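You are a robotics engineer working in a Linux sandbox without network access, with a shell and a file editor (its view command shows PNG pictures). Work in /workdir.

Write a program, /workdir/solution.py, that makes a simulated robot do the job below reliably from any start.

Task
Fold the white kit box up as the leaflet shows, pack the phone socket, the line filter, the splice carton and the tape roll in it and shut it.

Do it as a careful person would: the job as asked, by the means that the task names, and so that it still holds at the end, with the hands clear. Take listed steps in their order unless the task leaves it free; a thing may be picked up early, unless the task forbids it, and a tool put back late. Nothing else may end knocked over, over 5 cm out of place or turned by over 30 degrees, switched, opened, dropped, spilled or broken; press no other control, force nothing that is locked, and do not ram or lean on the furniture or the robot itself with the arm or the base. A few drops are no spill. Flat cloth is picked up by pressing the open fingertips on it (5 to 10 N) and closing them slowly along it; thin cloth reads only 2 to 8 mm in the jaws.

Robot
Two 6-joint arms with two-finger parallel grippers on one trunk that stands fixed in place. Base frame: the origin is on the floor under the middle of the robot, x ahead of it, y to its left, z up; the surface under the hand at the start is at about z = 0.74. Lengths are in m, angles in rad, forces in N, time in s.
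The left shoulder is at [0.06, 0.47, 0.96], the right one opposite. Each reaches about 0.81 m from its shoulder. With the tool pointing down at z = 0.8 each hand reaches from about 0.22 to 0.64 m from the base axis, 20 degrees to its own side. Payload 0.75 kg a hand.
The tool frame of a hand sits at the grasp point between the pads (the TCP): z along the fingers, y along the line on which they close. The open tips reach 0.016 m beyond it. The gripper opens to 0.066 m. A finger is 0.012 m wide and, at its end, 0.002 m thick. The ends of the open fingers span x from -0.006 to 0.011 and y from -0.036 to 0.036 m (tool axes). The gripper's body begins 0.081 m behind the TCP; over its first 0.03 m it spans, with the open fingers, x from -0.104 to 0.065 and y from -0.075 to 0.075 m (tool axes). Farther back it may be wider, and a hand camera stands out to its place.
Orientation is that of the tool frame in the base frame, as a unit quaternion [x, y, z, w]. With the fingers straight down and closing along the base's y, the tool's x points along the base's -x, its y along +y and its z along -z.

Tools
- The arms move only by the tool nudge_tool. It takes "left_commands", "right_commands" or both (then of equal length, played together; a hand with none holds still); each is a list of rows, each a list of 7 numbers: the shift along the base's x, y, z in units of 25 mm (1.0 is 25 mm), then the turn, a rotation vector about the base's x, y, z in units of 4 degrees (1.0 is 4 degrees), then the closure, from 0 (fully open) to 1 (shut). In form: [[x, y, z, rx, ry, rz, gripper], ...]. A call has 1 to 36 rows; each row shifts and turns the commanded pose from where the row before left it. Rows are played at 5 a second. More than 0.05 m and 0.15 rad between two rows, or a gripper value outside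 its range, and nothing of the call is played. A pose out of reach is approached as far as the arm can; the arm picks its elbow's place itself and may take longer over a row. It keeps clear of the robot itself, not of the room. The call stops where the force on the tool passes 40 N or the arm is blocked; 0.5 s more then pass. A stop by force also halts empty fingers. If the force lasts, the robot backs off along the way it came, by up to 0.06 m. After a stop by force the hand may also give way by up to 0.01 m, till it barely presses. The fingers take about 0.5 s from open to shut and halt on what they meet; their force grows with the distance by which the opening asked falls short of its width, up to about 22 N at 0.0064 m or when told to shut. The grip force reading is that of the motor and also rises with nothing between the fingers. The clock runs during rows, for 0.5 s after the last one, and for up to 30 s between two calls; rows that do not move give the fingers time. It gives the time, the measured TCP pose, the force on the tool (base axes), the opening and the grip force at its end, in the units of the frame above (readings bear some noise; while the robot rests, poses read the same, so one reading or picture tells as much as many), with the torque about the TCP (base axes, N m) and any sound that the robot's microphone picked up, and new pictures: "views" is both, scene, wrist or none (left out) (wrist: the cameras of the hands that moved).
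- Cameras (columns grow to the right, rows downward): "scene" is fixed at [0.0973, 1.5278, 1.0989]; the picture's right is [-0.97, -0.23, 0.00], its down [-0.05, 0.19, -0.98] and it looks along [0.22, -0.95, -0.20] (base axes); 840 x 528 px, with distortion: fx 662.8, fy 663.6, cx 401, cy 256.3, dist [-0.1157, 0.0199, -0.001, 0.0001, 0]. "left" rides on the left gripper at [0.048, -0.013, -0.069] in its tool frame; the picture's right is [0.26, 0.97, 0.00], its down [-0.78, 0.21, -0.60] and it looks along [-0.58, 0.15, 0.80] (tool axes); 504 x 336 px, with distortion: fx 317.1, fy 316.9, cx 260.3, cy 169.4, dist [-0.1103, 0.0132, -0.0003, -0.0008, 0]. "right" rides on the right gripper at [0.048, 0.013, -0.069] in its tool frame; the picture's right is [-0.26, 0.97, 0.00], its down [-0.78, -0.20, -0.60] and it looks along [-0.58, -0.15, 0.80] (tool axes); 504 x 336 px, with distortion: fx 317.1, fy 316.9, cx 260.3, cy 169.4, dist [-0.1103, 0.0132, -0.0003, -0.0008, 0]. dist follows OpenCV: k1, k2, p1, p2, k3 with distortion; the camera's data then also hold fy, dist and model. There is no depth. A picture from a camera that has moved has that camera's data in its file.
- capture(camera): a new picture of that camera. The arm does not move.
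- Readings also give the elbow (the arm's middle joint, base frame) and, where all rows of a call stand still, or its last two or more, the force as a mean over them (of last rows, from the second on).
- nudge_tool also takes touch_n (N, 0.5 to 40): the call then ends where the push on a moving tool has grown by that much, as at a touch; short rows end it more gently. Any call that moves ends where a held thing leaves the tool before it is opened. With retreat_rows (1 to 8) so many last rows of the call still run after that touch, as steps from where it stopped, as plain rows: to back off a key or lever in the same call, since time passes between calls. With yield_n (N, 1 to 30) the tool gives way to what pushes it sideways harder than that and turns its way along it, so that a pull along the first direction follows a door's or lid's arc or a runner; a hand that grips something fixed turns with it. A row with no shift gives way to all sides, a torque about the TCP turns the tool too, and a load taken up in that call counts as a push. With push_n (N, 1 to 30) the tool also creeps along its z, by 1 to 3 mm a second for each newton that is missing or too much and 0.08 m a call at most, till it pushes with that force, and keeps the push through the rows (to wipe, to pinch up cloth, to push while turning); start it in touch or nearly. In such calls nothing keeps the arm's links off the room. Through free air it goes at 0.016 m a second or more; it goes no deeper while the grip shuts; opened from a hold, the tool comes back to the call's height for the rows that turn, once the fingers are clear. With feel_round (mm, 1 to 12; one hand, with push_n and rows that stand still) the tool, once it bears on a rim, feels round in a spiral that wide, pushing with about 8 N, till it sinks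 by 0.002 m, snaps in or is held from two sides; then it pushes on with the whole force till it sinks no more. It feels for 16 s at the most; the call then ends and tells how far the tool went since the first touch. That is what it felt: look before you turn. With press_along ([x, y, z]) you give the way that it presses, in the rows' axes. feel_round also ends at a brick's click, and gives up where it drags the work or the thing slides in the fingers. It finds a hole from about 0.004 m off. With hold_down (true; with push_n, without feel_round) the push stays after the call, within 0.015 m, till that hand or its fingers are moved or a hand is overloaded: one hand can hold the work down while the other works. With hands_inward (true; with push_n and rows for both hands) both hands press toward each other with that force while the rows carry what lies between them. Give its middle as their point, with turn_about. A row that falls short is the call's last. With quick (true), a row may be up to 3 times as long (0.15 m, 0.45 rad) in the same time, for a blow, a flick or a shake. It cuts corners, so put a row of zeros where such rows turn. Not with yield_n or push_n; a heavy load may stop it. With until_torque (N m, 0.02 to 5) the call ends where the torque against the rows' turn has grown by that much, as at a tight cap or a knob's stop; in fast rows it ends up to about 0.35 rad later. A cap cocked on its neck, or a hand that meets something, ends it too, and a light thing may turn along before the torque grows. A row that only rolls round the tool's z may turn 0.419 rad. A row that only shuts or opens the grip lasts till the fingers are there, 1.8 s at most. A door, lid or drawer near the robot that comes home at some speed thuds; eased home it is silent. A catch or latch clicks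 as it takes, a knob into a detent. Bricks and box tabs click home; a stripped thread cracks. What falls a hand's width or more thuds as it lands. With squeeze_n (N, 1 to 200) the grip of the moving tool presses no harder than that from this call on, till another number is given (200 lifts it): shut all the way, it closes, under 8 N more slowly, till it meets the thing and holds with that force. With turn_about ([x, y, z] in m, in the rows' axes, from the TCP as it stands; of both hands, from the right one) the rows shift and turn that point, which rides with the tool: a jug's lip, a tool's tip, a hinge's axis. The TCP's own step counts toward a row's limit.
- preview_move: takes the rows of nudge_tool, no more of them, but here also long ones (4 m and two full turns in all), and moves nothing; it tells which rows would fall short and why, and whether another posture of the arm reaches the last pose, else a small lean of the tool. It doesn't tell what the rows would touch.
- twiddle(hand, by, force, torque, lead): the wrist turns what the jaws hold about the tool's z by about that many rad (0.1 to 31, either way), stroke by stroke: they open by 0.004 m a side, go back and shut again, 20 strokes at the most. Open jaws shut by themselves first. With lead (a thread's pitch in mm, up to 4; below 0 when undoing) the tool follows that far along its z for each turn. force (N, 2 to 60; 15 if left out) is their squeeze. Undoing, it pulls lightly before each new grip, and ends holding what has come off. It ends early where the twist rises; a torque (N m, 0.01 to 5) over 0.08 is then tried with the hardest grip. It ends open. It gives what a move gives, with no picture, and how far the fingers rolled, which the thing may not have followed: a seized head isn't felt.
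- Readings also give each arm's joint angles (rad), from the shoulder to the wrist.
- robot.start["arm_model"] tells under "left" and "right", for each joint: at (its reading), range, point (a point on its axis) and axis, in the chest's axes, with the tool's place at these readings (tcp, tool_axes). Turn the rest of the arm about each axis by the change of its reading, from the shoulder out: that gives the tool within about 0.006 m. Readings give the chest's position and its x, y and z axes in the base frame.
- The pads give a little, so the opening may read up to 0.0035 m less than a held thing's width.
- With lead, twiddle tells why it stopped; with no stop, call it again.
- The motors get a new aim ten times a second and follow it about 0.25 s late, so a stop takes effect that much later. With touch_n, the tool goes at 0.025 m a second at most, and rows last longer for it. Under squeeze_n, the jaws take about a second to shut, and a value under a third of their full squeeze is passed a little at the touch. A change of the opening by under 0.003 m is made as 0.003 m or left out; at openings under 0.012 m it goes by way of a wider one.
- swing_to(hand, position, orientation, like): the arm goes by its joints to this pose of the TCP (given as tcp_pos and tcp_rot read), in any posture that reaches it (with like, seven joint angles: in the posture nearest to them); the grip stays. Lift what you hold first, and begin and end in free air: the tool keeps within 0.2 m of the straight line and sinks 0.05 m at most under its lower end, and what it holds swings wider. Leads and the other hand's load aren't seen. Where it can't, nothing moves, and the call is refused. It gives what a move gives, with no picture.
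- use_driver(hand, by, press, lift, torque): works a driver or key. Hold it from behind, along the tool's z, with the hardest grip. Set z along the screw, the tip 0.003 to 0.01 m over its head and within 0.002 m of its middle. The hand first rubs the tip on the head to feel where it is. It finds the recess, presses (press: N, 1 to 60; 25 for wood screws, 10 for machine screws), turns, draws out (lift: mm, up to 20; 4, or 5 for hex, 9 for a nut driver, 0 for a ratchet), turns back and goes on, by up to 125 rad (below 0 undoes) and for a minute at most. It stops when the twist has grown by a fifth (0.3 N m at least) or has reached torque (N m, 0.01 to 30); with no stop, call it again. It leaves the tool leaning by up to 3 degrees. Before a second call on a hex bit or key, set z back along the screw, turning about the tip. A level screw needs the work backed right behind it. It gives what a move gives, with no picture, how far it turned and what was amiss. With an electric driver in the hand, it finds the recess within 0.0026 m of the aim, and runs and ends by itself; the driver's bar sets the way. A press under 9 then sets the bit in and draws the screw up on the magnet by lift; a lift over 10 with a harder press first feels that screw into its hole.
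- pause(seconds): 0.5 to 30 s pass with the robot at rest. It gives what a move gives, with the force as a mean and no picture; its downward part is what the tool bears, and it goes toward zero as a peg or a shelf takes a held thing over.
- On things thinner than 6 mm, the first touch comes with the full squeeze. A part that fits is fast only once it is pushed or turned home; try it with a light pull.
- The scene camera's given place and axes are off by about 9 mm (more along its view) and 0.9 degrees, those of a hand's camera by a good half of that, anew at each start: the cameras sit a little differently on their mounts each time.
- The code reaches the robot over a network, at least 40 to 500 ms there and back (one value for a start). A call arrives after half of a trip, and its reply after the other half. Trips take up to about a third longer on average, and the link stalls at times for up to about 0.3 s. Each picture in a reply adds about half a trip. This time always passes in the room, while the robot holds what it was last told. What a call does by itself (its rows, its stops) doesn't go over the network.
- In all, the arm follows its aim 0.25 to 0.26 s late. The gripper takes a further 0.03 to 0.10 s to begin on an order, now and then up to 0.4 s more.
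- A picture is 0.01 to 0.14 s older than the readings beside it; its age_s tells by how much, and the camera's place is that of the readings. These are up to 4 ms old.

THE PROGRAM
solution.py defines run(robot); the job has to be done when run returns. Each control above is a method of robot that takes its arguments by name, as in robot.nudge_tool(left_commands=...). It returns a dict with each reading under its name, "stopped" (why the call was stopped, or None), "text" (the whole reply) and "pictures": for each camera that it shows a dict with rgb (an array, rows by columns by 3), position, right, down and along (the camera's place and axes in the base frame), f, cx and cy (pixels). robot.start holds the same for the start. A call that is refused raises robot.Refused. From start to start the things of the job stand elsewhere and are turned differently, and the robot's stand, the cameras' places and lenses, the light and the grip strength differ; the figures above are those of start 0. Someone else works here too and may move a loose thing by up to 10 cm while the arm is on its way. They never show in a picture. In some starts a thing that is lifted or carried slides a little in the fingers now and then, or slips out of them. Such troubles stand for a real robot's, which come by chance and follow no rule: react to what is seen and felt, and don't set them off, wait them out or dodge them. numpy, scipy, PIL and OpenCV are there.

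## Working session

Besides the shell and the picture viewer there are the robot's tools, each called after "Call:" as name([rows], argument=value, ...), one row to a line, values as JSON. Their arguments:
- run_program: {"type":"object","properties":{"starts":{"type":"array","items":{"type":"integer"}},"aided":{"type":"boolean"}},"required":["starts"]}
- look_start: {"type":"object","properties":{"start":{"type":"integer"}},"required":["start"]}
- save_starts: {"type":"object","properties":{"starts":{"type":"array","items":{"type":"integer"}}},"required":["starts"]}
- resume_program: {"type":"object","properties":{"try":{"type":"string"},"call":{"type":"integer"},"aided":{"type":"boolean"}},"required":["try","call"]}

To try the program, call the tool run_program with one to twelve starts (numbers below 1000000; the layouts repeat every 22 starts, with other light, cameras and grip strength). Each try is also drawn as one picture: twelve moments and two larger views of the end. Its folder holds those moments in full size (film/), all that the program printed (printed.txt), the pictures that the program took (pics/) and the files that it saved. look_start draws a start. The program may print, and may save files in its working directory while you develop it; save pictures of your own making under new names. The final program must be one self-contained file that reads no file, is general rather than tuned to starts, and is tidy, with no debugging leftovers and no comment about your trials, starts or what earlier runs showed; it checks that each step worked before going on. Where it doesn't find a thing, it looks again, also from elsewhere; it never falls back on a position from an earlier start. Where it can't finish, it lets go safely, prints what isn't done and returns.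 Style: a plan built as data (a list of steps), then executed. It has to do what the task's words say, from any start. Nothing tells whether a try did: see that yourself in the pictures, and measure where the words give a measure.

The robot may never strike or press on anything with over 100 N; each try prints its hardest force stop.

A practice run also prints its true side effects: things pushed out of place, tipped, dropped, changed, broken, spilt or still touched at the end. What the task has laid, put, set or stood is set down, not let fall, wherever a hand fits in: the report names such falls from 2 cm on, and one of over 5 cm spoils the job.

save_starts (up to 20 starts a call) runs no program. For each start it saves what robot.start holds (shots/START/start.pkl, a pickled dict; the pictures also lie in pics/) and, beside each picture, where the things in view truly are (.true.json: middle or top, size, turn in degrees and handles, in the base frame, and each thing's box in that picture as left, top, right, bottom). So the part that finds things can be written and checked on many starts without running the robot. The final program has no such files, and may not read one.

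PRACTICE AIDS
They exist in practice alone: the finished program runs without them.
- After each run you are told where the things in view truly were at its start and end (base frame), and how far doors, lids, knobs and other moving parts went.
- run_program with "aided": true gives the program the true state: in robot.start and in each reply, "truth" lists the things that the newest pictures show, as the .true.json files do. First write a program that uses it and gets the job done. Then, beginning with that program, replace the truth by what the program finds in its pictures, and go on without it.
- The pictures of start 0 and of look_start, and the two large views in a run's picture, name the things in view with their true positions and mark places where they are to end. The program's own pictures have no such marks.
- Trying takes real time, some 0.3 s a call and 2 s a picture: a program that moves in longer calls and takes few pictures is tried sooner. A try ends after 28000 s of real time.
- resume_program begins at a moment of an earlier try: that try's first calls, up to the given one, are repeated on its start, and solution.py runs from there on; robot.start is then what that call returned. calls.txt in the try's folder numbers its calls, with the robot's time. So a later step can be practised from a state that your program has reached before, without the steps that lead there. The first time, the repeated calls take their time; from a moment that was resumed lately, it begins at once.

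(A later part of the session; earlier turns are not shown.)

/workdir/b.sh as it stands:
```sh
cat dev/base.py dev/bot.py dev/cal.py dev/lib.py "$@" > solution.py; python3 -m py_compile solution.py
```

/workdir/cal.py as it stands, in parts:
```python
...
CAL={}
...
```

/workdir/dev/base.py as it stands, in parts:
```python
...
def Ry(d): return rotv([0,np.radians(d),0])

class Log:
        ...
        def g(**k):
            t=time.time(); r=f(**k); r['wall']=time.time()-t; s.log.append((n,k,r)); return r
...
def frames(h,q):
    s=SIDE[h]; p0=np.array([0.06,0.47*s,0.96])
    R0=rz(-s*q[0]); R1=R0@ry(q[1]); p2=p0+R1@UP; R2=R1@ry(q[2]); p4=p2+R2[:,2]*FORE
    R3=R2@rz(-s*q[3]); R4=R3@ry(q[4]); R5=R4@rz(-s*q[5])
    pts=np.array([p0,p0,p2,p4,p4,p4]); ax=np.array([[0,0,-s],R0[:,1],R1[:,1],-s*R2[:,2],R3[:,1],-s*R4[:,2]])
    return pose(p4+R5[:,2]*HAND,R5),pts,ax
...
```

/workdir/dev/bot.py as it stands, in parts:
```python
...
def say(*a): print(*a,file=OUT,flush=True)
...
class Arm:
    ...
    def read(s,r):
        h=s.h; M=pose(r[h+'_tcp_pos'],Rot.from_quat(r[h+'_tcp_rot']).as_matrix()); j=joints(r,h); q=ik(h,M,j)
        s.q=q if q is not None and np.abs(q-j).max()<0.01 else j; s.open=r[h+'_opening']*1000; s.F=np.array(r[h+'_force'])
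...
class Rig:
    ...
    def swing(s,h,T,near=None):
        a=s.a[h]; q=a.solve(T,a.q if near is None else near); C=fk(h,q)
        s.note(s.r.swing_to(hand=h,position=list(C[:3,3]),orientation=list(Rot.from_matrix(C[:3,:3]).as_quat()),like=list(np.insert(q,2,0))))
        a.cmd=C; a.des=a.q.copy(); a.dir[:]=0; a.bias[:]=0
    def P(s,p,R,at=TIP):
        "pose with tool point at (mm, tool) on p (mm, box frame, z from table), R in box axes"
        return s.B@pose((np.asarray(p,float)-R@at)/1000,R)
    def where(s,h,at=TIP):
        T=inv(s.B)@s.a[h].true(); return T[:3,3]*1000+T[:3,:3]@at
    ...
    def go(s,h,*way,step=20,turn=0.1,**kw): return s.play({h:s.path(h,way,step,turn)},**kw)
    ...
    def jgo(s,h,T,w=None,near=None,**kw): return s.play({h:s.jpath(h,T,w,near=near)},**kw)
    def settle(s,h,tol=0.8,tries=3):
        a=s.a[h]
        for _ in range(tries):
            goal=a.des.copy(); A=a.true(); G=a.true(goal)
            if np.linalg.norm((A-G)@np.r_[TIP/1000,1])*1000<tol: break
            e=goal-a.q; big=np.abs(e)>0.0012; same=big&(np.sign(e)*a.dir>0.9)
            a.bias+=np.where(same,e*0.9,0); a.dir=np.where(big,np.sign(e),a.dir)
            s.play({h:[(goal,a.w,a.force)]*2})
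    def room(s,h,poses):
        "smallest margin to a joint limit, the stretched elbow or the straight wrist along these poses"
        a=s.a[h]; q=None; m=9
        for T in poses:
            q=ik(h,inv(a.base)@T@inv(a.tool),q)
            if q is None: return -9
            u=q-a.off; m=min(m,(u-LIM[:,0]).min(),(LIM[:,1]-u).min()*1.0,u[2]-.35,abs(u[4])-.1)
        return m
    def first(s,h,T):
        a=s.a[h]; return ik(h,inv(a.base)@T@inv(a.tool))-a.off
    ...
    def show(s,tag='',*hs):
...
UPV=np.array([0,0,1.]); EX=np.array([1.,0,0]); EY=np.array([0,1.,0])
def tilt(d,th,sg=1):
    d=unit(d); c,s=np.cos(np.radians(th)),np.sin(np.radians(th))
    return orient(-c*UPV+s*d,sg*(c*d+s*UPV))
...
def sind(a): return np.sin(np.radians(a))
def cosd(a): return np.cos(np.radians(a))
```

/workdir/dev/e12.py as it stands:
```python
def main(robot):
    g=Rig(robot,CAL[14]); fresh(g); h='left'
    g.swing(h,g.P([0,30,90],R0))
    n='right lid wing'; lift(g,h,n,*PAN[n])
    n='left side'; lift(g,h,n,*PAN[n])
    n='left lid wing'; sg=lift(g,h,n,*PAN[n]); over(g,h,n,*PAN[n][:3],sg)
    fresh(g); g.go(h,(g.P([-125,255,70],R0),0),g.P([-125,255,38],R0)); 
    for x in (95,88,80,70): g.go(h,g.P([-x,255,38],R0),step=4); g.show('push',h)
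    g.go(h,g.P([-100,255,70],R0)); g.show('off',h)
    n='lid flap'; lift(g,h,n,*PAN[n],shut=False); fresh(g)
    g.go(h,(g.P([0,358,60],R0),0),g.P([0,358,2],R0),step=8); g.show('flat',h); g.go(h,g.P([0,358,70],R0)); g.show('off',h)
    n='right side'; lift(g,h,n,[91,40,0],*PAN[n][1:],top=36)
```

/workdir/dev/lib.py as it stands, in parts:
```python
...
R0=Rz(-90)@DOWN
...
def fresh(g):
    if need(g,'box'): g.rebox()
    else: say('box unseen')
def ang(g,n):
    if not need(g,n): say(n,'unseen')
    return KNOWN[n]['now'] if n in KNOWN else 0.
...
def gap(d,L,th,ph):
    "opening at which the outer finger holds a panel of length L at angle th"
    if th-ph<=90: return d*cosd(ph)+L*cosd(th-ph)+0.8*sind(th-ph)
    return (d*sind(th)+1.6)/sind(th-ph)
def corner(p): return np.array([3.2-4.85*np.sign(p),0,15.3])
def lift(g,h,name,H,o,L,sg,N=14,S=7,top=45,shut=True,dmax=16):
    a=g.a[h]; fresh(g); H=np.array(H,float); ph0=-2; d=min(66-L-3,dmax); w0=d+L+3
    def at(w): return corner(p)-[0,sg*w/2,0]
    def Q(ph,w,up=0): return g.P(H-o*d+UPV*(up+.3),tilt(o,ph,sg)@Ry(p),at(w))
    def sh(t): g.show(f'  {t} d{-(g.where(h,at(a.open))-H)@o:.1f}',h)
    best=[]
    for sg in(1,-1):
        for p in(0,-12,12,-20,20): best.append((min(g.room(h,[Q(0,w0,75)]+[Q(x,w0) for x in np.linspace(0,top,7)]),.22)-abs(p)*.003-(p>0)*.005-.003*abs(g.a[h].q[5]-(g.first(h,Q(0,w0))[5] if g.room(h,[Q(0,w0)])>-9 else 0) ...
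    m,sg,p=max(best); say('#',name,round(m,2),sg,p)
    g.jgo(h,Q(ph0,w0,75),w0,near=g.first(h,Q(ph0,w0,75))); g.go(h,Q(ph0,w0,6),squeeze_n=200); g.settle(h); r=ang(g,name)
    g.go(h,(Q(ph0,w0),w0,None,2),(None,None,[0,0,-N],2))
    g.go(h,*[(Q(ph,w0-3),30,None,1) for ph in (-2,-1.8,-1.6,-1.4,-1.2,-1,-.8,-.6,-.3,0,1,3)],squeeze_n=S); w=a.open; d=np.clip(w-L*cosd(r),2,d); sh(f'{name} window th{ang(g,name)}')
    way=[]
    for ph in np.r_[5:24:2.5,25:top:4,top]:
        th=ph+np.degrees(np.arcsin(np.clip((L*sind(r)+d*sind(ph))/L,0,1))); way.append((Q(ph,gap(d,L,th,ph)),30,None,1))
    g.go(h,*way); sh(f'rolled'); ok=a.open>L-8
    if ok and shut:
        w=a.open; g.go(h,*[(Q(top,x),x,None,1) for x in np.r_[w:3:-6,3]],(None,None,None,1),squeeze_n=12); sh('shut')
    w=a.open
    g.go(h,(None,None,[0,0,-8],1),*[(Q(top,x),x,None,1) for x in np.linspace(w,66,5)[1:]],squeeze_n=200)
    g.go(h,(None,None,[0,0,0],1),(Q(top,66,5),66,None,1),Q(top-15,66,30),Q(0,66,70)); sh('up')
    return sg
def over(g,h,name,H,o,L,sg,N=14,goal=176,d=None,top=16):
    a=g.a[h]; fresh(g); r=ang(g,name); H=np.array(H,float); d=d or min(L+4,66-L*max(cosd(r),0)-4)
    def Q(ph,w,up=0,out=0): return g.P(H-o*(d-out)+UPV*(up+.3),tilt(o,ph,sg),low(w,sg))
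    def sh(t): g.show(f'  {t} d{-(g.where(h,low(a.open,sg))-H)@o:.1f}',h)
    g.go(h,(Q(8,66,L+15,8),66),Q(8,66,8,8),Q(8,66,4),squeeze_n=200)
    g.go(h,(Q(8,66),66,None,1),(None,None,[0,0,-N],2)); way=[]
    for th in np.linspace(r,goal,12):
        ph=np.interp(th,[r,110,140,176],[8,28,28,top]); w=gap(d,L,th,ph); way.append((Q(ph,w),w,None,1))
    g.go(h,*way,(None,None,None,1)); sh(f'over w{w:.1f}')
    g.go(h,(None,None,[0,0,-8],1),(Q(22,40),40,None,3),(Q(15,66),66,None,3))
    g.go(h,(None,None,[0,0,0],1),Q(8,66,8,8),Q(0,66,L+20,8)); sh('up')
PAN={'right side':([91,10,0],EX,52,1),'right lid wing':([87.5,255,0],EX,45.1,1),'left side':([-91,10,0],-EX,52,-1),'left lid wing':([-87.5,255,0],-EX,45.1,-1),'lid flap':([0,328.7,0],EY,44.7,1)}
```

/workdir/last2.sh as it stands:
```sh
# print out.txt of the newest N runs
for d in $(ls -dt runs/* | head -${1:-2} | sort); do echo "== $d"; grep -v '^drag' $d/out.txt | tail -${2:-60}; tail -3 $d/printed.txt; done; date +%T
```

```bash
cd /workdir; sh last2.sh 1
```

```text
== runs/023_start14
# right lid wing 0.18 1 12
  right lid wing window th6.7 d14.9 t41 l[102.8, 259.9, 3.1] e[0.9, 0.2, 0.2] w60.7 F[11, 0, 5] g5.3 | box 0,1,1 yaw-1 tilt0 RW7
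  rolled d12.8 t46 l[84.9, 258.9, 11.9] e[-5.8, -0.8, -8.6] w29.5 F[4, 1, 15] g0.0 | box 0,1,1 yaw-1 tilt0 RW6
  up d14.4 t52 l[105.8, 260.9, 72.0] e[0.9, 1.1, 0.7] w65.5 F[-11, 1, 1] g0.0 | box -3,1,1 yaw-1 tilt0 RW6
# left side 0.22 -1 0
  left side window th5.8 d7.4 t64 l[-113.1, 10.6, 2.6] e[-1.7, 0.6, 0.7] w59.2 F[-8, 6, 18] g4.7 | box 0,0,1 yaw0 tilt0 LS6
  rolled d8.6 t67 l[-102.1, 10.2, 20.8] e[1.8, 0.2, 0.4] w55.1 F[-14, 9, 25] g6.3 | box -0,-1,1 yaw0 tilt0 LS53
  shut d9.9 t70 l[-81.4, 9.6, 1.7] e[3.5, -0.4, 0.4] w0.7 F[-12, 7, 23] g0.0 | box 2,-1,1 yaw0 tilt0 LS22
  up d8.7 t75 l[-115.3, 10.3, 72.1] e[1.5, 0.3, 1.8] w66.0 F[7, -5, -4] g0.1 | box 5,-2,1 yaw0 tilt0 LS22
# left lid wing 0.22 -1 0
   ! ['stops so far: 1, the hardest at 40 N', 'stopped in row 3 (left hand): the force on the tool passed its limit at 40 N (the readings are from after the stop); the commanded pose is now the measured one']
_n=S); w=a.open; d=np.clip(w-L*cosd(r),2,d); sh(f'{name} window th{ang(g,name)}')
    ~~~~^^^^^^^^^^^^^^^^^^^^^^^^^^^^^^^^^^^^^^^^^^^^^^^^^^^^^^^^^^^^^^^^^^^^^^^^^^^^^^^^^^^^^^^^^^^^^^^^^
  File "solution.py", line 203, in go
    def go(s,h,*way,step=20,turn=0.1,**kw): return s.play({h:s.path(h,way,step,turn)},**kw)
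                                                   ~~~~~~^^^^^^^^^^^^^^^^^^^^^^^^^^^^^^^^^^
  File "solution.py", line 200, in play
    raise Unreach(str(x))
<run_path>.Unreach: ['stops so far: 1, the hardest at 40 N', 'stopped in row 3 (left hand): the force on the tool passed its limit at 40 N (the readings are from after the stop); the commanded pose is now the measured one']

08:52:30
```

```bash
cd /workdir; python3 - <<'P'
s=open('/workdir/dev/lib.py').read()
old=s[s.index('def lift'):s.index('def over')]
new='''def lift(g,h,name,H,o,L,sg,N=11,S=7,top=45,want=60,dmax=14):
    a=g.a[h]; fresh(g); H=np.array(H,float); d=min(66-L-4,dmax); w0=d+L+3
    def at(w): return corner(p)-[0,sg*w/2,0]
    def Q(ph,w,up=0): return g.P(H-o*d+UPV*(up+.5),tilt(o,ph,sg)@Ry(p),at(w))
    def sh(t): say(f'  {t} th{ang(g,name)} d{-(g.where(h,at(a.open))-H)@o:.1f} w{a.open:.1f} g{g.last[h+"_gripper_force"]} F{np.linalg.norm(a.F):.0f} t{g.last["time_s"]:.0f}')
    best=[]
    for sg in(1,-1):
        for p in(0,-12,12,-20,20): best.append((min(g.room(h,[Q(0,w0,75)]+[Q(x,w0) for x in np.linspace(0,top,7)]),.22)-abs(p)*.003-(p>0)*.005-.003*abs(g.a[h].q[5]-(g.first(h,Q(0,w0))[5] if g.room(h,[Q(0,w0)])>-9 else 0)),sg,p))
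    m,sg,p=max(best); say('#',name,round(m,2),sg,p)
    g.jgo(h,Q(-2,w0,75),w0,near=g.first(h,Q(-2,w0,75))); g.go(h,Q(-2,w0,6),squeeze_n=200); g.settle(h)
    g.go(h,(Q(-2,w0),w0,None,2),(None,None,[0,0,-N],2))
    for k in range(5):
        r=ang(g,name)
        if r>want: break
        if r<2.5:
            g.go(h,*[(Q(ph,w0-4),35,None,1) for ph in (-2,-1.7,-1.4,-1.1,-.8,-.4,0,1,3,5,7,9,11,13,15,17,19,21,23,25)],squeeze_n=S); sh('first'); end=25
        elif r<24:
            way=[(Q(0,w0-4),35,None,2)]
            for ph in np.r_[2:top:3.5,top]:
                th=ph+np.degrees(np.arcsin(np.clip((L*sind(r)+d*sind(ph))/L,0,1))); way.append((Q(ph,gap(d,L,th,ph)),35,None,1))
            g.go(h,*way,squeeze_n=S); sh('roll'); end=top
        else:
            way=[]
            for u in np.linspace(0,1,13)[1:]:
                ph=top*np.clip(u*1.6-.3,0,1); th=ph+r+(95-r)*min(1,u*1.1); w=gap(d,L,th,ph); way.append((Q(ph,w),w,None,1))
            g.go(h,*way,(None,None,None,1),squeeze_n=10); sh('shut'); end=top
        w=a.open
        g.go(h,*[(Q(end,x),x,[0,0,-6],1) for x in np.linspace(w,66,2+int((66-w)/20))[1:]],(Q(0,66),66,None,int(end/8)+1),(None,None,[0,0,-N],1),squeeze_n=200); sh('back')
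    g.go(h,(None,None,[0,0,0],1),(Q(0,66,5),66,None,1),Q(0,66,70)); g.show('up',h)
    return sg
'''
open('/workdir/dev/lib.py','w').write(s.replace(old,new))
P
sed -i "s/shut=False/want=24/" dev/e12.py; sh b.sh dev/e12.py
```

```text
(no output)
```

Call:
resume_program(try="018_start14", call=10, aided=true)

```text
start 14: the program ran to its end; ended at 103 s after 28 calls; force stops 1, the hardest at 40 N; side effects: kit box is still touched; kit box left side is still touched; picture: runs/024_start14/film.png
truly, at the start (base frame, m): white kit box middle [0.421, 0.092, 0.741], turned 6.0 degrees; phone socket middle [0.322, -0.235, 0.752], turned -99.0 degrees; white kit box inside top [0.421, 0.093, 0.742], turned 6.0 degrees; line filter middle [0.441, -0.206, 0.751], turned -88.0 degrees; splice carton middle [0.549, -0.219, 0.752], turned -80.0 degrees; tape roll middle [0.652, -0.23, 0.749], turned -173.0 degrees; white kit box inner wall middle [0.44, -0.084, 0.741], turned to -0.0 degrees (shut 90.0, open 0.0); white kit box left side middle [0.304, 0.079, 0.741], turned to 0.0 degrees (shut 90.0, open 0.0); white kit box wall top middle [0.437, -0.057, 0.741], turned to -0.0 degrees (shut 90.0, open 0.0); white kit box left front ear middle [0.318, -0.041, 0.741], turned to -0.0 degrees (shut 90.0, open 0.0); white kit box front wall middle [0.434, -0.028, 0.741], turned to -0.0 degrees (shut 90.0, open 0.0); white kit box left back ear middle [0.292, 0.199, 0.741], turned to 0.0 degrees (shut 90.0, open 0.0); white kit box back wall middle [0.408, 0.212, 0.741], turned to -0.0 degrees (shut 90.0, open 0.0); white kit box right front ear middle [0.55, -0.017, 0.741], turned to -0.0 degrees (shut 90.0, open 0.0); white kit box left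 lid wing middle [0.287, 0.32, 0.741], turned to 0.0 degrees (shut 90.0, open 0.0); white kit box right side middle [0.537, 0.104, 0.741], turned to 0.0 degrees (shut 90.0, open 0.0)
truly, at the end (base frame, m): white kit box middle [0.455, 0.247, 0.741], turned 6.0 degrees; phone socket middle [0.322, -0.235, 0.752], turned -99.0 degrees; white kit box inside top [0.455, 0.249, 0.742], turned 6.0 degrees; line filter middle [0.441, -0.206, 0.751], turned -88.0 degrees; splice carton middle [0.549, -0.219, 0.752], turned -80.0 degrees; tape roll middle [0.652, -0.23, 0.749], turned -173.0 degrees; white kit box left side middle [0.352, 0.236, 0.764], turned to 60.0 degrees (shut 90.0, open 0.0); white kit box left back ear middle [0.338, 0.355, 0.763], turned to 0.1 degrees (shut 90.0, open 0.0); white kit box left front ear middle [0.366, 0.115, 0.763], turned to 0.1 degrees (shut 90.0, open 0.0); white kit box back wall middle [0.441, 0.367, 0.741], turned to 0.1 degrees (shut 90.0, open 0.0); white kit box front wall middle [0.469, 0.127, 0.741], turned to 0.3 degrees (shut 90.0, open 0.0); white kit box wall top middle [0.472, 0.099, 0.741], turned to 0.0 degrees (shut 90.0, open 0.0); white kit box inner wall middle [0.475, 0.071, 0.741], turned to -0.0 degrees (shut 90.0, open 0.0); white kit box right side middle [0.571, 0.261, 0.741], turned to 0.3 degrees (shut 90.0, open 0.0); white kit box left lid wing middle [0.32, 0.475, 0.741], turned to 0.2 degrees (shut 90.0, open 0.0); white kit box right back ear middle [0.557, 0.38, 0.741], turned to 0.2 degrees (shut 90.0, open 0.0)
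truly, parts that move: white kit box inner wall turns from 90 (shut) to 0 (open) degrees: -0 at the start, -0 to -0 on the way, -0 at the end; white kit box left side turns from 90 (shut) to 0 (open) degrees: 0 at the start, 0 to 60.4 on the way, 60 at the end; white kit box wall top turns from 90 (shut) to 0 (open) degrees: -0 at the start, -0 to -0 on the way, 0 at the end; white kit box left front ear turns from 90 (shut) to 0 (open) degrees: -0 at the start, -0 to 0.2 on the way, 0.1 at the end; white kit box front wall turns from 90 (shut) to 0 (open) degrees: -0 at the start, -0 to 0.5 on the way, 0.3 at the end; white kit box left back ear turns from 90 (shut) to 0 (open) degrees: 0 at the start, 0 to 0.2 on the way, 0.1 at the end; white kit box back wall turns from 90 (shut) to 0 (open) degrees: -0 at the start, -0.2 to 0.1 on the way, 0.1 at the end; white kit box right front ear turns from 90 (shut) to 0 (open) degrees: -0 at the start, -0 to 0.2 on the way, 0.2 at the end
```

```bash
cd /workdir; sh last2.sh 1 90 | cut -c1-170
```

```text
== runs/024_start14
# right lid wing 0.18 1 12
  first th0.1 d8.2 w35.3 g0.1 F6 t41
  back th0.4 d14.7 w66.0 g0.5 F21 t43
  first th0.6 d8.4 w34.7 g0.0 F6 t48
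  back th0.6 d15.1 w65.9 g1.1 F16 t50
  first th3.0 d7.4 w33.8 g0.1 F7 t55
  back th3.0 d14.2 w66.0 g0.1 F19 t58
  roll th3.0 d11.7 w35.5 g0.2 F14 t63
  back th3.0 d12.7 w65.8 g0.0 F13 t67
  roll th3.0 d11.8 w34.5 g0.0 F14 t72
  back th3.0 d14.0 w66.0 g0.6 F17 t77
up t79 l[106.9, 257.8, 74.1] e[0.4, -2.0, 2.6] w66.0 F[-1, 1, -5] g0.1 | box -7,1,1 yaw1 tilt0 RW3
# left side 0.22 -1 0
  first th30.6 d7.0 w57.4 g4.7 F23 t93
  back th9.4 d9.4 w66.0 g0.0 F4 t95
  roll th60.4 d8.3 w52.9 g5.9 F25 t98
  back th26.3 d10.3 w66.0 g0.1 F7 t100
   ! ['stops so far: 1, the hardest at 40 N', 'stopped in row 10 (left hand): the force on the tool passed its limit at 40 N (the readings are from after the stop); the c
        ~~~~^^^^^^^^^^^^^^^
  File "solution.py", line 307, in lift
    g.go(h,*way,(None,None,None,1),squeeze_n=10); sh('shut'); end=top
    ~~~~^^^^^^^^^^^^^^^^^^^^^^^^^^^^^^^^^^^^^^^^
  File "solution.py", line 203, in go
    def go(s,h,*way,step=20,turn=0.1,**kw): return s.play({h:s.path(h,way,step,turn)},**kw)
                                                   ~~~~~~^^^^^^^^^^^^^^^^^^^^^^^^^^^^^^^^^^
  File "solution.py", line 200, in play
    raise Unreach(str(x))
<run_path>.Unreach: ['stops so far: 1, the hardest at 40 N', 'stopped in row 10 (left hand): the force on the tool passed its limit at 40 N (the readings are from after t

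08:56:11
```

```bash
cd /workdir; python3 - <<'P'
s=open('/workdir/dev/lib.py').read()
old=s[s.index('def lift'):s.index('def over')]
new='''def press(g,h,T):
    "push that keeps the reading under the force stop"
    q=g.first(h,T); _,pts,ax=frames(h,q); r=np.hypot(*(T[:2,3]-pts[0][:2]))
    return float(np.interp(r,[.25,.45],[11,16]))
def lift(g,h,name,H,o,L,sg,S=7,top=45,n=6,dmax=14):
    a=g.a[h]; fresh(g); H=np.array(H,float); d=min(66-L-4,dmax); w0=d+L+3; B=g.B.copy()
    def at(w): return corner(p)-[0,sg*(w/2+2.16),0]
    def Q(ph,w,up=0): g.B=B; return g.P(H-o*(d+2.16)+UPV*(up+.5),tilt(o,ph,sg)@Ry(p),at(w))
    def grip(): return g.last[h+"_gripper_force"]
    def sh(t): fresh(g); say(f'  {t} th{ang(g,name)} d{-(g.where(h,at(a.open))-H)@o-2.16:.1f} w{a.open:.1f} g{grip()} F{np.linalg.norm(a.F):.0f} t{g.last["time_s"]:.0f}'); g.B=B
    best=[]
    for sg in(1,-1):
        for p in(0,-12,12,-20,20): best.append((min(g.room(h,[Q(0,w0,75)]+[Q(x,w0) for x in np.linspace(0,top,7)]),.22)-abs(p)*.003-(p>0)*.005-.003*abs(g.a[h].q[5]-(g.first(h,Q(0,w0))[5] if g.room(h,[Q(0,w0)])>-9 else 0)),sg,p))
    m,sg,p=max(best); N=press(g,h,Q(0,w0)); say('#',name,round(m,2),sg,p,round(N))
    g.jgo(h,Q(-1.2,w0,75),w0,near=g.first(h,Q(-1.2,w0,75))); g.go(h,Q(-1.2,w0,6),squeeze_n=200); g.settle(h)
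    g.go(h,(Q(-1.2,w0),w0,None,2),(None,None,[0,0,-N],2)); r=0
    for k in range(n):
        if r<6: g.go(h,*[(Q(ph,w0-3),w0-10,None,1) for ph in (-1.2,-1.2,-1.2,-1.1,-.9,-.7,-.6,-1.4,-2,-2)],squeeze_n=5)
        elif r<20: g.go(h,(Q(0,d+L*cosd(r)),d+L*cosd(r)-8,None,2),(None,None,None,3),squeeze_n=S)
        else: g.go(h,(Q(0,d+L*cosd(r)),d,None,2),(None,None,None,5),squeeze_n=8)
        sh('close'); w=a.open; end=top
        if w<d+14:
            g.go(h,(Q(0,w),w,None,3),(Q(top,9),9,None,7),(Q(top,4),4,None,2),squeeze_n=12); sh('finish')
        else:
            d1=np.clip(w-L*cosd(r),2,d+4); way=[]
            for ph in np.r_[(-1,0,1.5,3) if r<6 else (),5:top:3 if r<6 else 4,top]:
                th=ph+np.degrees(np.arcsin(np.clip((L*sind(r)+d1*sind(ph))/L,0,1))); x=gap(d1,L,th,ph); way.append((Q(ph,x),x-7,None,1))
            g.go(h,*way,squeeze_n=S); sh('roll')
            r=.587*(th-12.4) if a.open>x-4.5 else r
        x=a.open
        g.go(h,*[(Q(end,x),x,[0,0,-6],1) for x in np.linspace(x,66,2+int((66-x)/15))[1:]],squeeze_n=200)
        if w<d+14 or k==n-1: break
        g.go(h,(Q(0,66),66,None,int(end/8)+1),(Q(-1.2*(r<6),66),None,[0,0,-N],1)); sh(f'back r{r:.0f}')
    g.go(h,(None,None,[0,0,0],1),(Q(top,66,5),66,None,1),Q(top-15,66,30),Q(0,66,70)); g.show('up',h)
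    return sg
'''
open('/workdir/dev/lib.py','w').write(s.replace(old,new))
P
sed -i "s/want=24/n=2/" dev/e12.py; sh b.sh dev/e12.py;  python3 dev/fake.py .45 .25 5 | grep -v window
```

```text
# right lid wing 0.18 1 12 16
# left side 0.22 -1 0 14
# left lid wing 0.22 -1 0 11
# lid flap 0.22 1 0 14
# right side 0.22 1 0 16
```

Call:
resume_program(try="018_start14", call=10, aided=true)

```text
start 14: the program ran to its end; ended at 169 s after 56 calls; force stops 1, the hardest at 40 N; side effects: none; picture: runs/025_start14/film.png
truly, at the start (base frame, m): white kit box middle [0.421, 0.092, 0.741], turned 6.0 degrees; phone socket middle [0.322, -0.235, 0.752], turned -99.0 degrees; white kit box inside top [0.421, 0.093, 0.742], turned 6.0 degrees; line filter middle [0.441, -0.206, 0.751], turned -88.0 degrees; splice carton middle [0.549, -0.219, 0.752], turned -80.0 degrees; tape roll middle [0.652, -0.23, 0.749], turned -173.0 degrees; white kit box inner wall middle [0.44, -0.084, 0.741], turned to -0.0 degrees (shut 90.0, open 0.0); white kit box left side middle [0.304, 0.079, 0.741], turned to 0.0 degrees (shut 90.0, open 0.0); white kit box wall top middle [0.437, -0.057, 0.741], turned to -0.0 degrees (shut 90.0, open 0.0); white kit box left front ear middle [0.318, -0.041, 0.741], turned to -0.0 degrees (shut 90.0, open 0.0); white kit box front wall middle [0.434, -0.028, 0.741], turned to -0.0 degrees (shut 90.0, open 0.0); white kit box left back ear middle [0.292, 0.199, 0.741], turned to 0.0 degrees (shut 90.0, open 0.0); white kit box back wall middle [0.408, 0.212, 0.741], turned to -0.0 degrees (shut 90.0, open 0.0); white kit box right front ear middle [0.55, -0.017, 0.741], turned to -0.0 degrees (shut 90.0, open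 0.0); white kit box left lid wing middle [0.287, 0.32, 0.741], turned to 0.0 degrees (shut 90.0, open 0.0); white kit box right side middle [0.537, 0.104, 0.741], turned to 0.0 degrees (shut 90.0, open 0.0)
truly, at the end (base frame, m): white kit box middle [0.469, 0.238, 0.741], turned 7.0 degrees; phone socket middle [0.322, -0.235, 0.752], turned -99.0 degrees; white kit box inside top [0.469, 0.239, 0.742], turned 7.0 degrees; line filter middle [0.441, -0.206, 0.751], turned -88.0 degrees; splice carton middle [0.549, -0.219, 0.752], turned -80.0 degrees; tape roll middle [0.652, -0.23, 0.749], turned -173.0 degrees; white kit box left side middle [0.36, 0.225, 0.759], turned to 42.9 degrees (shut 90.0, open 0.0); white kit box left back ear middle [0.346, 0.344, 0.759], turned to 0.2 degrees (shut 90.0, open 0.0); white kit box left front ear middle [0.374, 0.104, 0.759], turned to 0.0 degrees (shut 90.0, open 0.0); white kit box back wall middle [0.455, 0.357, 0.741], turned to 0.2 degrees (shut 90.0, open 0.0); white kit box front wall middle [0.483, 0.118, 0.741], turned to 0.5 degrees (shut 90.0, open 0.0); white kit box wall top middle [0.487, 0.089, 0.741], turned to -0.2 degrees (shut 90.0, open 0.0); white kit box inner wall middle [0.49, 0.062, 0.742], turned to -0.2 degrees (shut 90.0, open 0.0); white kit box right side middle [0.586, 0.251, 0.741], turned to 0.2 degrees (shut 90.0, open 0.0); white kit box left lid wing middle [0.334, 0.465, 0.741], turned to 0.3 degrees (shut 90.0, open 0.0); white kit box right back ear middle [0.571, 0.37, 0.741], turned to 0.2 degrees (shut 90.0, open 0.0)
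truly, parts that move: white kit box inner wall turns from 90 (shut) to 0 (open) degrees: -0 at the start, -0.2 to -0 on the way, -0.2 at the end; white kit box left side turns from 90 (shut) to 0 (open) degrees: 0 at the start, 0 to 83.5 on the way, 42.9 at the end; white kit box wall top turns from 90 (shut) to 0 (open) degrees: -0 at the start, -0.2 to -0 on the way, -0.2 at the end; white kit box left front ear turns from 90 (shut) to 0 (open) degrees: -0 at the start, -0 to 0.2 on the way, 0 at the end; white kit box front wall turns from 90 (shut) to 0 (open) degrees: -0 at the start, -0 to 0.7 on the way, 0.5 at the end; white kit box left back ear turns from 90 (shut) to 0 (open) degrees: 0 at the start, 0 to 0.2 on the way, 0.2 at the end; white kit box back wall turns from 90 (shut) to 0 (open) degrees: -0 at the start, -0.2 to 0.2 on the way, 0.2 at the end; white kit box right front ear turns from 90 (shut) to 0 (open) degrees: -0 at the start, -0 to 0.2 on the way, 0.2 at the end
```

```bash
cd /workdir; sh last2.sh 1 90 | cut -c1-170
```

```text
== runs/025_start14
# right lid wing 0.18 1 12 16
  close th0.0 d10.6 w55.3 g6.1 F19 t40
  roll th2.6 d8.8 w44.4 g0.0 F20 t46
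  back r0 th2.9 d8.7 w66.0 g0.0 F25 t51
  close th2.6 d6.8 w51.5 g0.1 F24 t54
  roll th46.1 d-1.2 w41.9 g0.2 F23 t59
  back r0 th18.0 d0.1 w66.0 g0.1 F27 t65
  close th17.9 d-1.7 w50.7 g0.1 F27 t67
  roll th17.9 d-0.5 w41.1 g0.1 F23 t73
  back r0 th17.9 d-0.3 w66.0 g1.6 F26 t78
  close th17.9 d2.2 w52.1 g0.1 F28 t80
  roll th17.9 d0.2 w40.1 g0.1 F21 t86
  back r0 th17.9 d-0.2 w66.0 g0.5 F26 t91
  close th17.9 d1.1 w50.0 g0.1 F28 t94
  roll th54.8 d-0.1 w41.9 g0.3 F25 t100
  back r0 th24.5 d0.2 w65.7 g0.1 F27 t105
  close th23.2 d-1.7 w50.4 g0.0 F30 t108
   ! ['stopped in row 25 (left hand): the held thing left the tool; the commanded pose is now the measured one']
  roll th49.5 d-0.5 w42.1 g2.7 F1 t114
up t120 l[112.8, 259.9, 78.8] e[6.3, 0.1, 7.3] w65.7 F[-10, 1, 1] g0.0 | box -1,-3,1 yaw3 tilt0 RW25 FL1
# left side 0.22 -1 0 14
  close th0.1 d4.1 w56.2 g3.9 F11 t132
  roll th49.0 d2.6 w52.1 g5.9 F30 t136
  back r21 th19.4 d2.8 w66.0 g0.0 F8 t139
  close th19.3 d2.8 w50.0 g6.5 F13 t141
  roll th66.9 d2.3 w46.5 g6.8 F29 t144
  back r32 th31.0 d0.7 w66.0 g0.1 F7 t147
  close th35.8 d1.1 w40.5 g3.5 F14 t149
  roll th83.0 d0.7 w37.2 g0.0 F26 t152
  back r32 th39.7 d-0.2 w66.0 g0.0 F8 t155
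  close th39.7 d0.4 w38.2 g1.2 F14 t157
  roll th83.5 d0.3 w37.0 g0.1 F27 t160
  back r32 th41.2 d0.6 w65.9 g0.7 F8 t163
  close th41.0 d-0.2 w38.7 g1.1 F14 t165
  roll th83.5 d1.0 w37.1 g0.1 F28 t168
   ! ['stops so far: 1, the hardest at 40 N', 'stopped in row 2 (left hand): the force on the tool passed its limit at 40 N (the readings are from after the stop); the co
Q(end,x),x,[0,0,-6],1) for x in np.linspace(x,66,2+int((66-x)/15))[1:]],squeeze_n=200)
    ~~~~^^^^^^^^^^^^^^^^^^^^^^^^^^^^^^^^^^^^^^^^^^^^^^^^^^^^^^^^^^^^^^^^^^^^^^^^^^^^^^^^^^^^^^^^^^^^
  File "solution.py", line 203, in go
    def go(s,h,*way,step=20,turn=0.1,**kw): return s.play({h:s.path(h,way,step,turn)},**kw)
                                                   ~~~~~~^^^^^^^^^^^^^^^^^^^^^^^^^^^^^^^^^^
  File "solution.py", line 200, in play
    raise Unreach(str(x))
<run_path>.Unreach: ['stops so far: 1, the hardest at 40 N', 'stopped in row 2 (left hand): the force on the tool passed its limit at 40 N (the readings are from after th

09:02:52
```

```bash
cd /workdir
python3 - <<'P'
s=open('/workdir/dev/lib.py').read()
old=s[s.index('def lift'):s.index('PAN=')]
new='''class Hinge:
    def __init__(s,g,h,name,H,o,L,top=45):
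        s.g,s.h,s.name,s.H,s.o,s.L,s.top=g,h,name,np.array(H,float),o,L,top; s.a=g.a[h]; fresh(g); s.B=g.B.copy(); s.d=10; best=[]
        for s.sg in(1,-1):
            for s.p in(0,-12,12,-20,20): best.append((min(g.room(h,[s.Q(0,60,75)]+[s.Q(x,60) for x in np.linspace(0,top,7)]),.22)-abs(s.p)*.003-(s.p>0)*.005-.003*abs(s.a.q[5]-(g.first(h,s.Q(0,60))[5] if g.room(h,[s.Q(0,60)])>-9 else 0)),s.sg,s.p))
        m,s.sg,s.p=max(best); s.N=press(g,h,s.Q(0,60)); say('#',name,round(m,2),s.sg,s.p,round(s.N))
        g.jgo(h,s.Q(0,66,75),66,near=g.first(h,s.Q(0,66,75)),squeeze_n=200)
    def at(s,w): return corner(s.p)-[0,s.sg*(w/2+2.16),0]
    def Q(s,ph,w,up=0,out=0): s.g.B=s.B; return s.g.P(s.H-s.o*(s.d+2.16-out)+UPV*(up+.5),tilt(s.o,ph,s.sg)@Ry(s.p),s.at(w))
    def anchor(s): return -(s.g.where(s.h,s.at(s.a.open))-s.H)@s.o-2.16
    def grip(s): return s.g.last[s.h+"_gripper_force"]
    def sh(s,t):
        g=s.g; e=s.anchor(); fresh(g); say(f'  {t} th{ang(g,s.name)} d{s.anchor():.1f}/{e:.1f} w{s.a.open:.1f} g{s.grip()} F{np.linalg.norm(s.a.F):.0f} t{g.last["time_s"]:.0f}'); g.B=s.B
    def go(s,*way,**k): return s.g.go(s.h,*way,**k)
    def seat(s,d,ph,w,out=0):
        s.d=d; s.go((s.Q(ph,w,4,out),w),s.Q(ph,w,4),squeeze_n=200); s.g.settle(s.h,1.2,2)
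        s.go((s.Q(ph,w),w,None,1),(None,None,[0,0,-s.N],2))
    def found(s,d):
        "the anchor is d inside the crease"
        s.H=s.H+s.o*(d-s.anchor()); s.d=d
    def roll(s,r,S=6):
        L=s.L; flat=r<8; reach=L*cosd(r); d=min(66-reach-4,22); w0=d+reach+3.5
        s.seat(d,-1.1 if flat else 1,w0)
        if flat: s.go(*[(s.Q(ph,w0-3),w0-10,None,1) for ph in (-1.1,-1.1,-1,-.8,-.6,-.6,-1.3,-1.8)],squeeze_n=4)
        else: s.go((s.Q(1,w0-3.5),w0-12,None,2),(None,None,None,2),squeeze_n=S)
        s.sh('close'); d=float(np.clip(s.a.open-reach,1,d+4)); s.found(d); way=[]
        def path(ph):
            th=ph+np.degrees(np.arcsin(np.clip((L*sind(r)+d*sind(ph))/L,0,1))); return th,gap(d,L,th,ph)
        for ph in np.r_[(-.7,.5,2,4) if flat else (3,),6:s.top-1:3 if flat else 4,s.top]:
            th,x=path(ph); way.append((s.Q(ph,x),x-10,None,1))
        s.go(*way,squeeze_n=S); held=s.a.open>x-7.5; s.sh(f'roll held {held} x{x:.0f}')
        new=.587*(th-12.4) if held else r+1; ph=(new-r)*.8; x=path(ph)[1]
        s.go((s.Q(ph,x),s.a.w,[0,0,-8],4)); s.go((s.Q(ph,x+4),x,[0,0,-3],1),(s.Q(ph,66),66,[0,0,0],1),(s.Q(ph,66,5),66,None,1),squeeze_n=200); s.sh(f'back r{new:.0f}')
        return new
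    def pinch(s,r):
        reach=s.L*cosd(r); d=min(66-reach-5,16); w0=d+reach+5; s.seat(d,2,w0); ws=np.r_[w0-5:8:-7,6]
        s.go(*[(s.Q(2,w-3),w,None,1) for w in ws],(None,None,None,1)); s.sh('slide')
        if s.a.open>14: s.go((s.Q(2,66,4),66,[0,0,0],2)); return False
        s.d=float(np.clip(s.anchor(),0,8))
        s.go((s.Q(s.top,4),3,[0,0,-8],9),(None,None,None,1)); s.sh('finish')
        s.go((s.Q(0,4),3,None,6),(s.Q(0,30),40,[0,0,0],2),(s.Q(0,40,6),66,None,1),s.Q(0,40,70)); s.sh('up'); return True
    def over(s,r,goal=176):
        L=s.L; d=min(L+4,66-L*max(cosd(r),0)-2); s.d=d; s.go((s.Q(8,66,L+15,9),66)); s.seat(d,8,66,9); way=[]; last=66
        for th in np.linspace(r,goal,12):
            ph=np.interp(th,[r,100,140,176],[8,30,30,16]); w=gap(d,L,th,ph); way.append((s.Q(ph,w),(w+last)/2,None,1)); last=w
        s.go(*way,(None,w,None,2)); s.sh(f'over w{w:.1f}')
        s.go((s.Q(24,30),w,[0,0,-8],1),(s.Q(24,48),40,None,2),(s.Q(12,66),60,None,3),(None,66,[0,0,0],1),s.Q(8,66,8,9),s.Q(0,66,L+20,9)); s.sh('up')
    def fold(s,want=33):
        r=0
        for k in range(6):
            if r>want and s.pinch(r): return
            r=s.roll(r)
'''
open('/workdir/dev/lib.py','w').write(s.replace(old,new))
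P
cat > dev/e12.py <<'P'
def main(robot):
    g=Rig(robot,CAL[14]); fresh(g); h='left'
    g.swing(h,g.P([0,30,90],R0))
    def H(n,**k): return Hinge(g,h,n,*PAN[n][:3],**k)
    k=H('right lid wing'); k.fold(); k.over(72)
    fresh(g); g.jgo(h,g.P([125,255,70],R0),0); g.go(h,g.P([125,255,38],R0))
    for x in (92,84,76,66): g.go(h,g.P([x,255,38],R0),step=4); g.show('push',h)
    g.go(h,g.P([100,255,70],R0)); g.show('off',h)
    H('left side').fold()
    k=H('lid flap'); k.roll(k.roll(0)); k.go(k.Q(0,66,70)); fresh(g)
    g.jgo(h,g.P([0,358,60],R0),0); g.go(h,g.P([0,358,2],R0),step=8); g.show('flat',h); g.go(h,g.P([0,358,70],R0)); g.show('off',h)
P
sh b.sh dev/e12.py;  python3 dev/fake.py .45 .25 5 | grep -v window
```

```text
# right lid wing 0.18 1 12 16
# left side 0.22 -1 0 14
# lid flap 0.22 1 0 14
```

Call:
resume_program(try="018_start14", call=10, aided=true)

```text
start 14: the program ran to its end; ended at 190 s after 82 calls; force stops 1, the hardest at 40 N; side effects: kit box is still touched; picture: runs/026_start14/film.png
truly, at the start (base frame, m): white kit box middle [0.421, 0.092, 0.741], turned 6.0 degrees; phone socket middle [0.322, -0.235, 0.752], turned -99.0 degrees; white kit box inside top [0.421, 0.093, 0.742], turned 6.0 degrees; line filter middle [0.441, -0.206, 0.751], turned -88.0 degrees; splice carton middle [0.549, -0.219, 0.752], turned -80.0 degrees; tape roll middle [0.652, -0.23, 0.749], turned -173.0 degrees; white kit box inner wall middle [0.44, -0.084, 0.741], turned to -0.0 degrees (shut 90.0, open 0.0); white kit box left side middle [0.304, 0.079, 0.741], turned to 0.0 degrees (shut 90.0, open 0.0); white kit box wall top middle [0.437, -0.057, 0.741], turned to -0.0 degrees (shut 90.0, open 0.0); white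 kit box left front ear middle [0.318, -0.041, 0.741], turned to -0.0 degrees (shut 90.0, open 0.0); white kit box front wall middle [0.434, -0.028, 0.741], turned to -0.0 degrees (shut 90.0, open 0.0); white kit box left back ear middle [0.292, 0.199, 0.741], turned to 0.0 degrees (shut 90.0, open 0.0); white kit box back wall middle [0.408, 0.212, 0.741], turned to -0.0 degrees (shut 90.0, open 0.0); white kit box right front ear middle [0.55, -0.017, 0.741], turned to -0.0 degrees (shut 90.0, open 0.0); white kit box left lid wing middle [0.287, 0.32, 0.741], turned to 0.0 degrees (shut 90.0, open 0.0); white kit box right side middle [0.537, 0.104, 0.741], turned to 0.0 degrees (shut 90.0, open 0.0)
truly, at the end (base frame, m): white kit box middle [0.448, 0.244, 0.741], turned 10.0 degrees; phone socket middle [0.322, -0.235, 0.752], turned -99.0 degrees; white kit box inside top [0.448, 0.245, 0.742], turned 10.0 degrees; line filter middle [0.441, -0.206, 0.751], turned -88.0 degrees; splice carton middle [0.549, -0.219, 0.752], turned -80.0 degrees; tape roll middle [0.652, -0.23, 0.749], turned -173.0 degrees; white kit box left side middle [0.336, 0.224, 0.753], turned to 26.2 degrees (shut 90.0, open 0.0); white kit box left back ear middle [0.314, 0.342, 0.752], turned to 0.1 degrees (shut 90.0, open 0.0); white kit box left front ear middle [0.358, 0.104, 0.752], turned to 0.1 degrees (shut 90.0, open 0.0); white kit box back wall middle [0.427, 0.363, 0.741], turned to 0.1 degrees (shut 90.0, open 0.0); white kit box front wall middle [0.47, 0.125, 0.741], turned to 0.5 degrees (shut 90.0, open 0.0); white kit box wall top middle [0.475, 0.097, 0.742], turned to 0.0 degrees (shut 90.0, open 0.0); white kit box inner wall middle [0.48, 0.07, 0.742], turned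 to -0.0 degrees (shut 90.0, open 0.0); white kit box left lid wing middle [0.298, 0.462, 0.741], turned to 0.3 degrees (shut 90.0, open 0.0); white kit box right side middle [0.563, 0.265, 0.741], turned to 0.4 degrees (shut 90.0, open 0.0); white kit box lid middle [0.406, 0.478, 0.741], turned to -0.2 degrees (shut 90.0, open 0.0)
truly, parts that move: white kit box inner wall turns from 90 (shut) to 0 (open) degrees: -0 at the start, -0 to -0 on the way, -0 at the end; white kit box left side turns from 90 (shut) to 0 (open) degrees: 0 at the start, 0 to 61.9 on the way, 26.2 at the end; white kit box wall top turns from 90 (shut) to 0 (open) degrees: -0 at the start, -0 to -0 on the way, 0 at the end; white kit box left front ear turns from 90 (shut) to 0 (open) degrees: -0 at the start, -0 to 0.2 on the way, 0.1 at the end; white kit box front wall turns from 90 (shut) to 0 (open) degrees: -0 at the start, -0 to 0.5 on the way, 0.5 at the end; white kit box left back ear turns from 90 (shut) to 0 (open) degrees: 0 at the start, 0 to 0.2 on the way, 0.1 at the end; white kit box back wall turns from 90 (shut) to 0 (open) degrees: -0 at the start, -0.3 to 0.2 on the way, 0.1 at the end; white kit box right front ear turns from 90 (shut) to 0 (open) degrees: -0 at the start, -0 to 0.2 on the way, 0.2 at the end
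```

```bash
cd /workdir; sh last2.sh 1 90 | cut -c1-170
```

```text
== runs/026_start14
# right lid wing 0.18 1 12 16
  close th-0.2 d10.3/9.5 w53.1 g0.1 F23 t39
  roll held False x51 th0.2 d4.9/7.5 w38.8 g0.1 F21 t44
  back r1 th0.2 d-0.2/4.7 w66.0 g0.1 F5 t49
  close th0.2 d10.9/15.7 w58.1 g8.0 F22 t55
  roll held False x53 th0.8 d6.5/15.8 w42.9 g0.0 F22 t60
  back r2 th0.6 d7.8/13.0 w65.8 g0.1 F6 t65
  close th0.7 d8.8/14.0 w56.6 g0.2 F20 t72
  roll held False x52 th8.0 d0.6/13.8 w43.3 g0.1 F24 t77
  back r3 th6.8 d2.4/12.2 w66.0 g0.0 F5 t82
  close th6.2 d4.6/14.4 w54.9 g1.2 F23 t87
  roll held False x51 th13.1 d-12.2/11.7 w40.0 g0.0 F20 t92
  back r4 th10.0 d-12.7/11.1 w65.7 g0.0 F5 t97
  close th10.0 d-7.4/15.5 w55.4 g0.0 F25 t103
  roll held False x51 th50.7 d-16.8/11.7 w42.0 g2.9 F21 t109
  back r5 th16.7 d-19.7/11.0 w66.0 g0.0 F6 t114
  close th16.7 d-10.6/15.7 w53.1 g0.1 F29 t119
  roll held False x50 th63.7 d-22.8/9.0 w40.3 g4.7 F21 t125
   ! ['stopped in row 4 (left hand): the held thing left the tool; the commanded pose is now the measured one']
  back r6 th23.1 d-25.4/1.6 w66.0 g0.1 F5 t131
  over w14.7 th21.9 d16.1/46.9 w15.7 g0.0 F14 t142
  up th21.9 d5.8/36.6 w65.7 g0.0 F4 t146
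push t150 l[92.7, 252.8, 38.9] e[0.7, -2.2, 0.9] w0.0 F[9, -1, -4] g25.6 | box 0,0,1 yaw0 tilt0 RW22
push t152 l[84.5, 252.3, 39.7] e[0.5, -2.7, 1.7] w0.0 F[10, 0, -5] g26.1 | box 0,0,1 yaw0 tilt0 RW22
push t152 l[76.8, 251.5, 40.6] e[0.8, -3.5, 2.6] w0.0 F[10, 0, -4] g25.5 | box 0,0,1 yaw0 tilt0 RW22
push t154 l[67.4, 251.9, 41.4] e[1.4, -3.1, 3.4] w0.0 F[9, 0, -4] g26.1 | box 0,0,1 yaw0 tilt0 RW22
off t155 l[100.3, 249.9, 71.9] e[0.3, -5.1, 1.9] w0.0 F[-9, 1, 1] g25.3 | box 0,0,1 yaw0 tilt0 RW22
# left side 0.22 -1 0 14
  close th0.1 d4.5/4.4 w56.1 g0.7 F14 t164
  roll held True x55 th45.3 d-1.5/2.9 w49.4 g5.9 F29 t169
   ! ['stopped in row 4 (left hand): the held thing left the tool; the commanded pose is now the measured one']
  back r21 th14.3 d-3.3/7.3 w65.5 g0.1 F8 t172
  close th14.3 d3.3/12.5 w53.4 g1.2 F16 t178
  roll held True x51 th61.9 d-4.5/4.8 w49.4 g4.0 F29 t181
  back r34 th25.1 d-9.3/4.0 w66.0 g0.1 F10 t184
   ! ['stops so far: 1, the hardest at 40 N', 'stopped in row 3 (left hand): the force on the tool passed its limit at 40 N (the readings are from after the stop); the co
^^^^^^^^^^^^^^^^^^^^^^^^^^^^^^^^^^^^^^^^^^^^^
  File "solution.py", line 299, in go
    def go(s,*way,**k): return s.g.go(s.h,*way,**k)
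                               ~~~~~~^^^^^^^^^^^^^^
  File "solution.py", line 203, in go
    def go(s,h,*way,step=20,turn=0.1,**kw): return s.play({h:s.path(h,way,step,turn)},**kw)
                                                   ~~~~~~^^^^^^^^^^^^^^^^^^^^^^^^^^^^^^^^^^
  File "solution.py", line 200, in play
    raise Unreach(str(x))
<run_path>.Unreach: ['stops so far: 1, the hardest at 40 N', 'stopped in row 3 (left hand): the force on the tool passed its limit at 40 N (the readings are from after th

09:10:39
```

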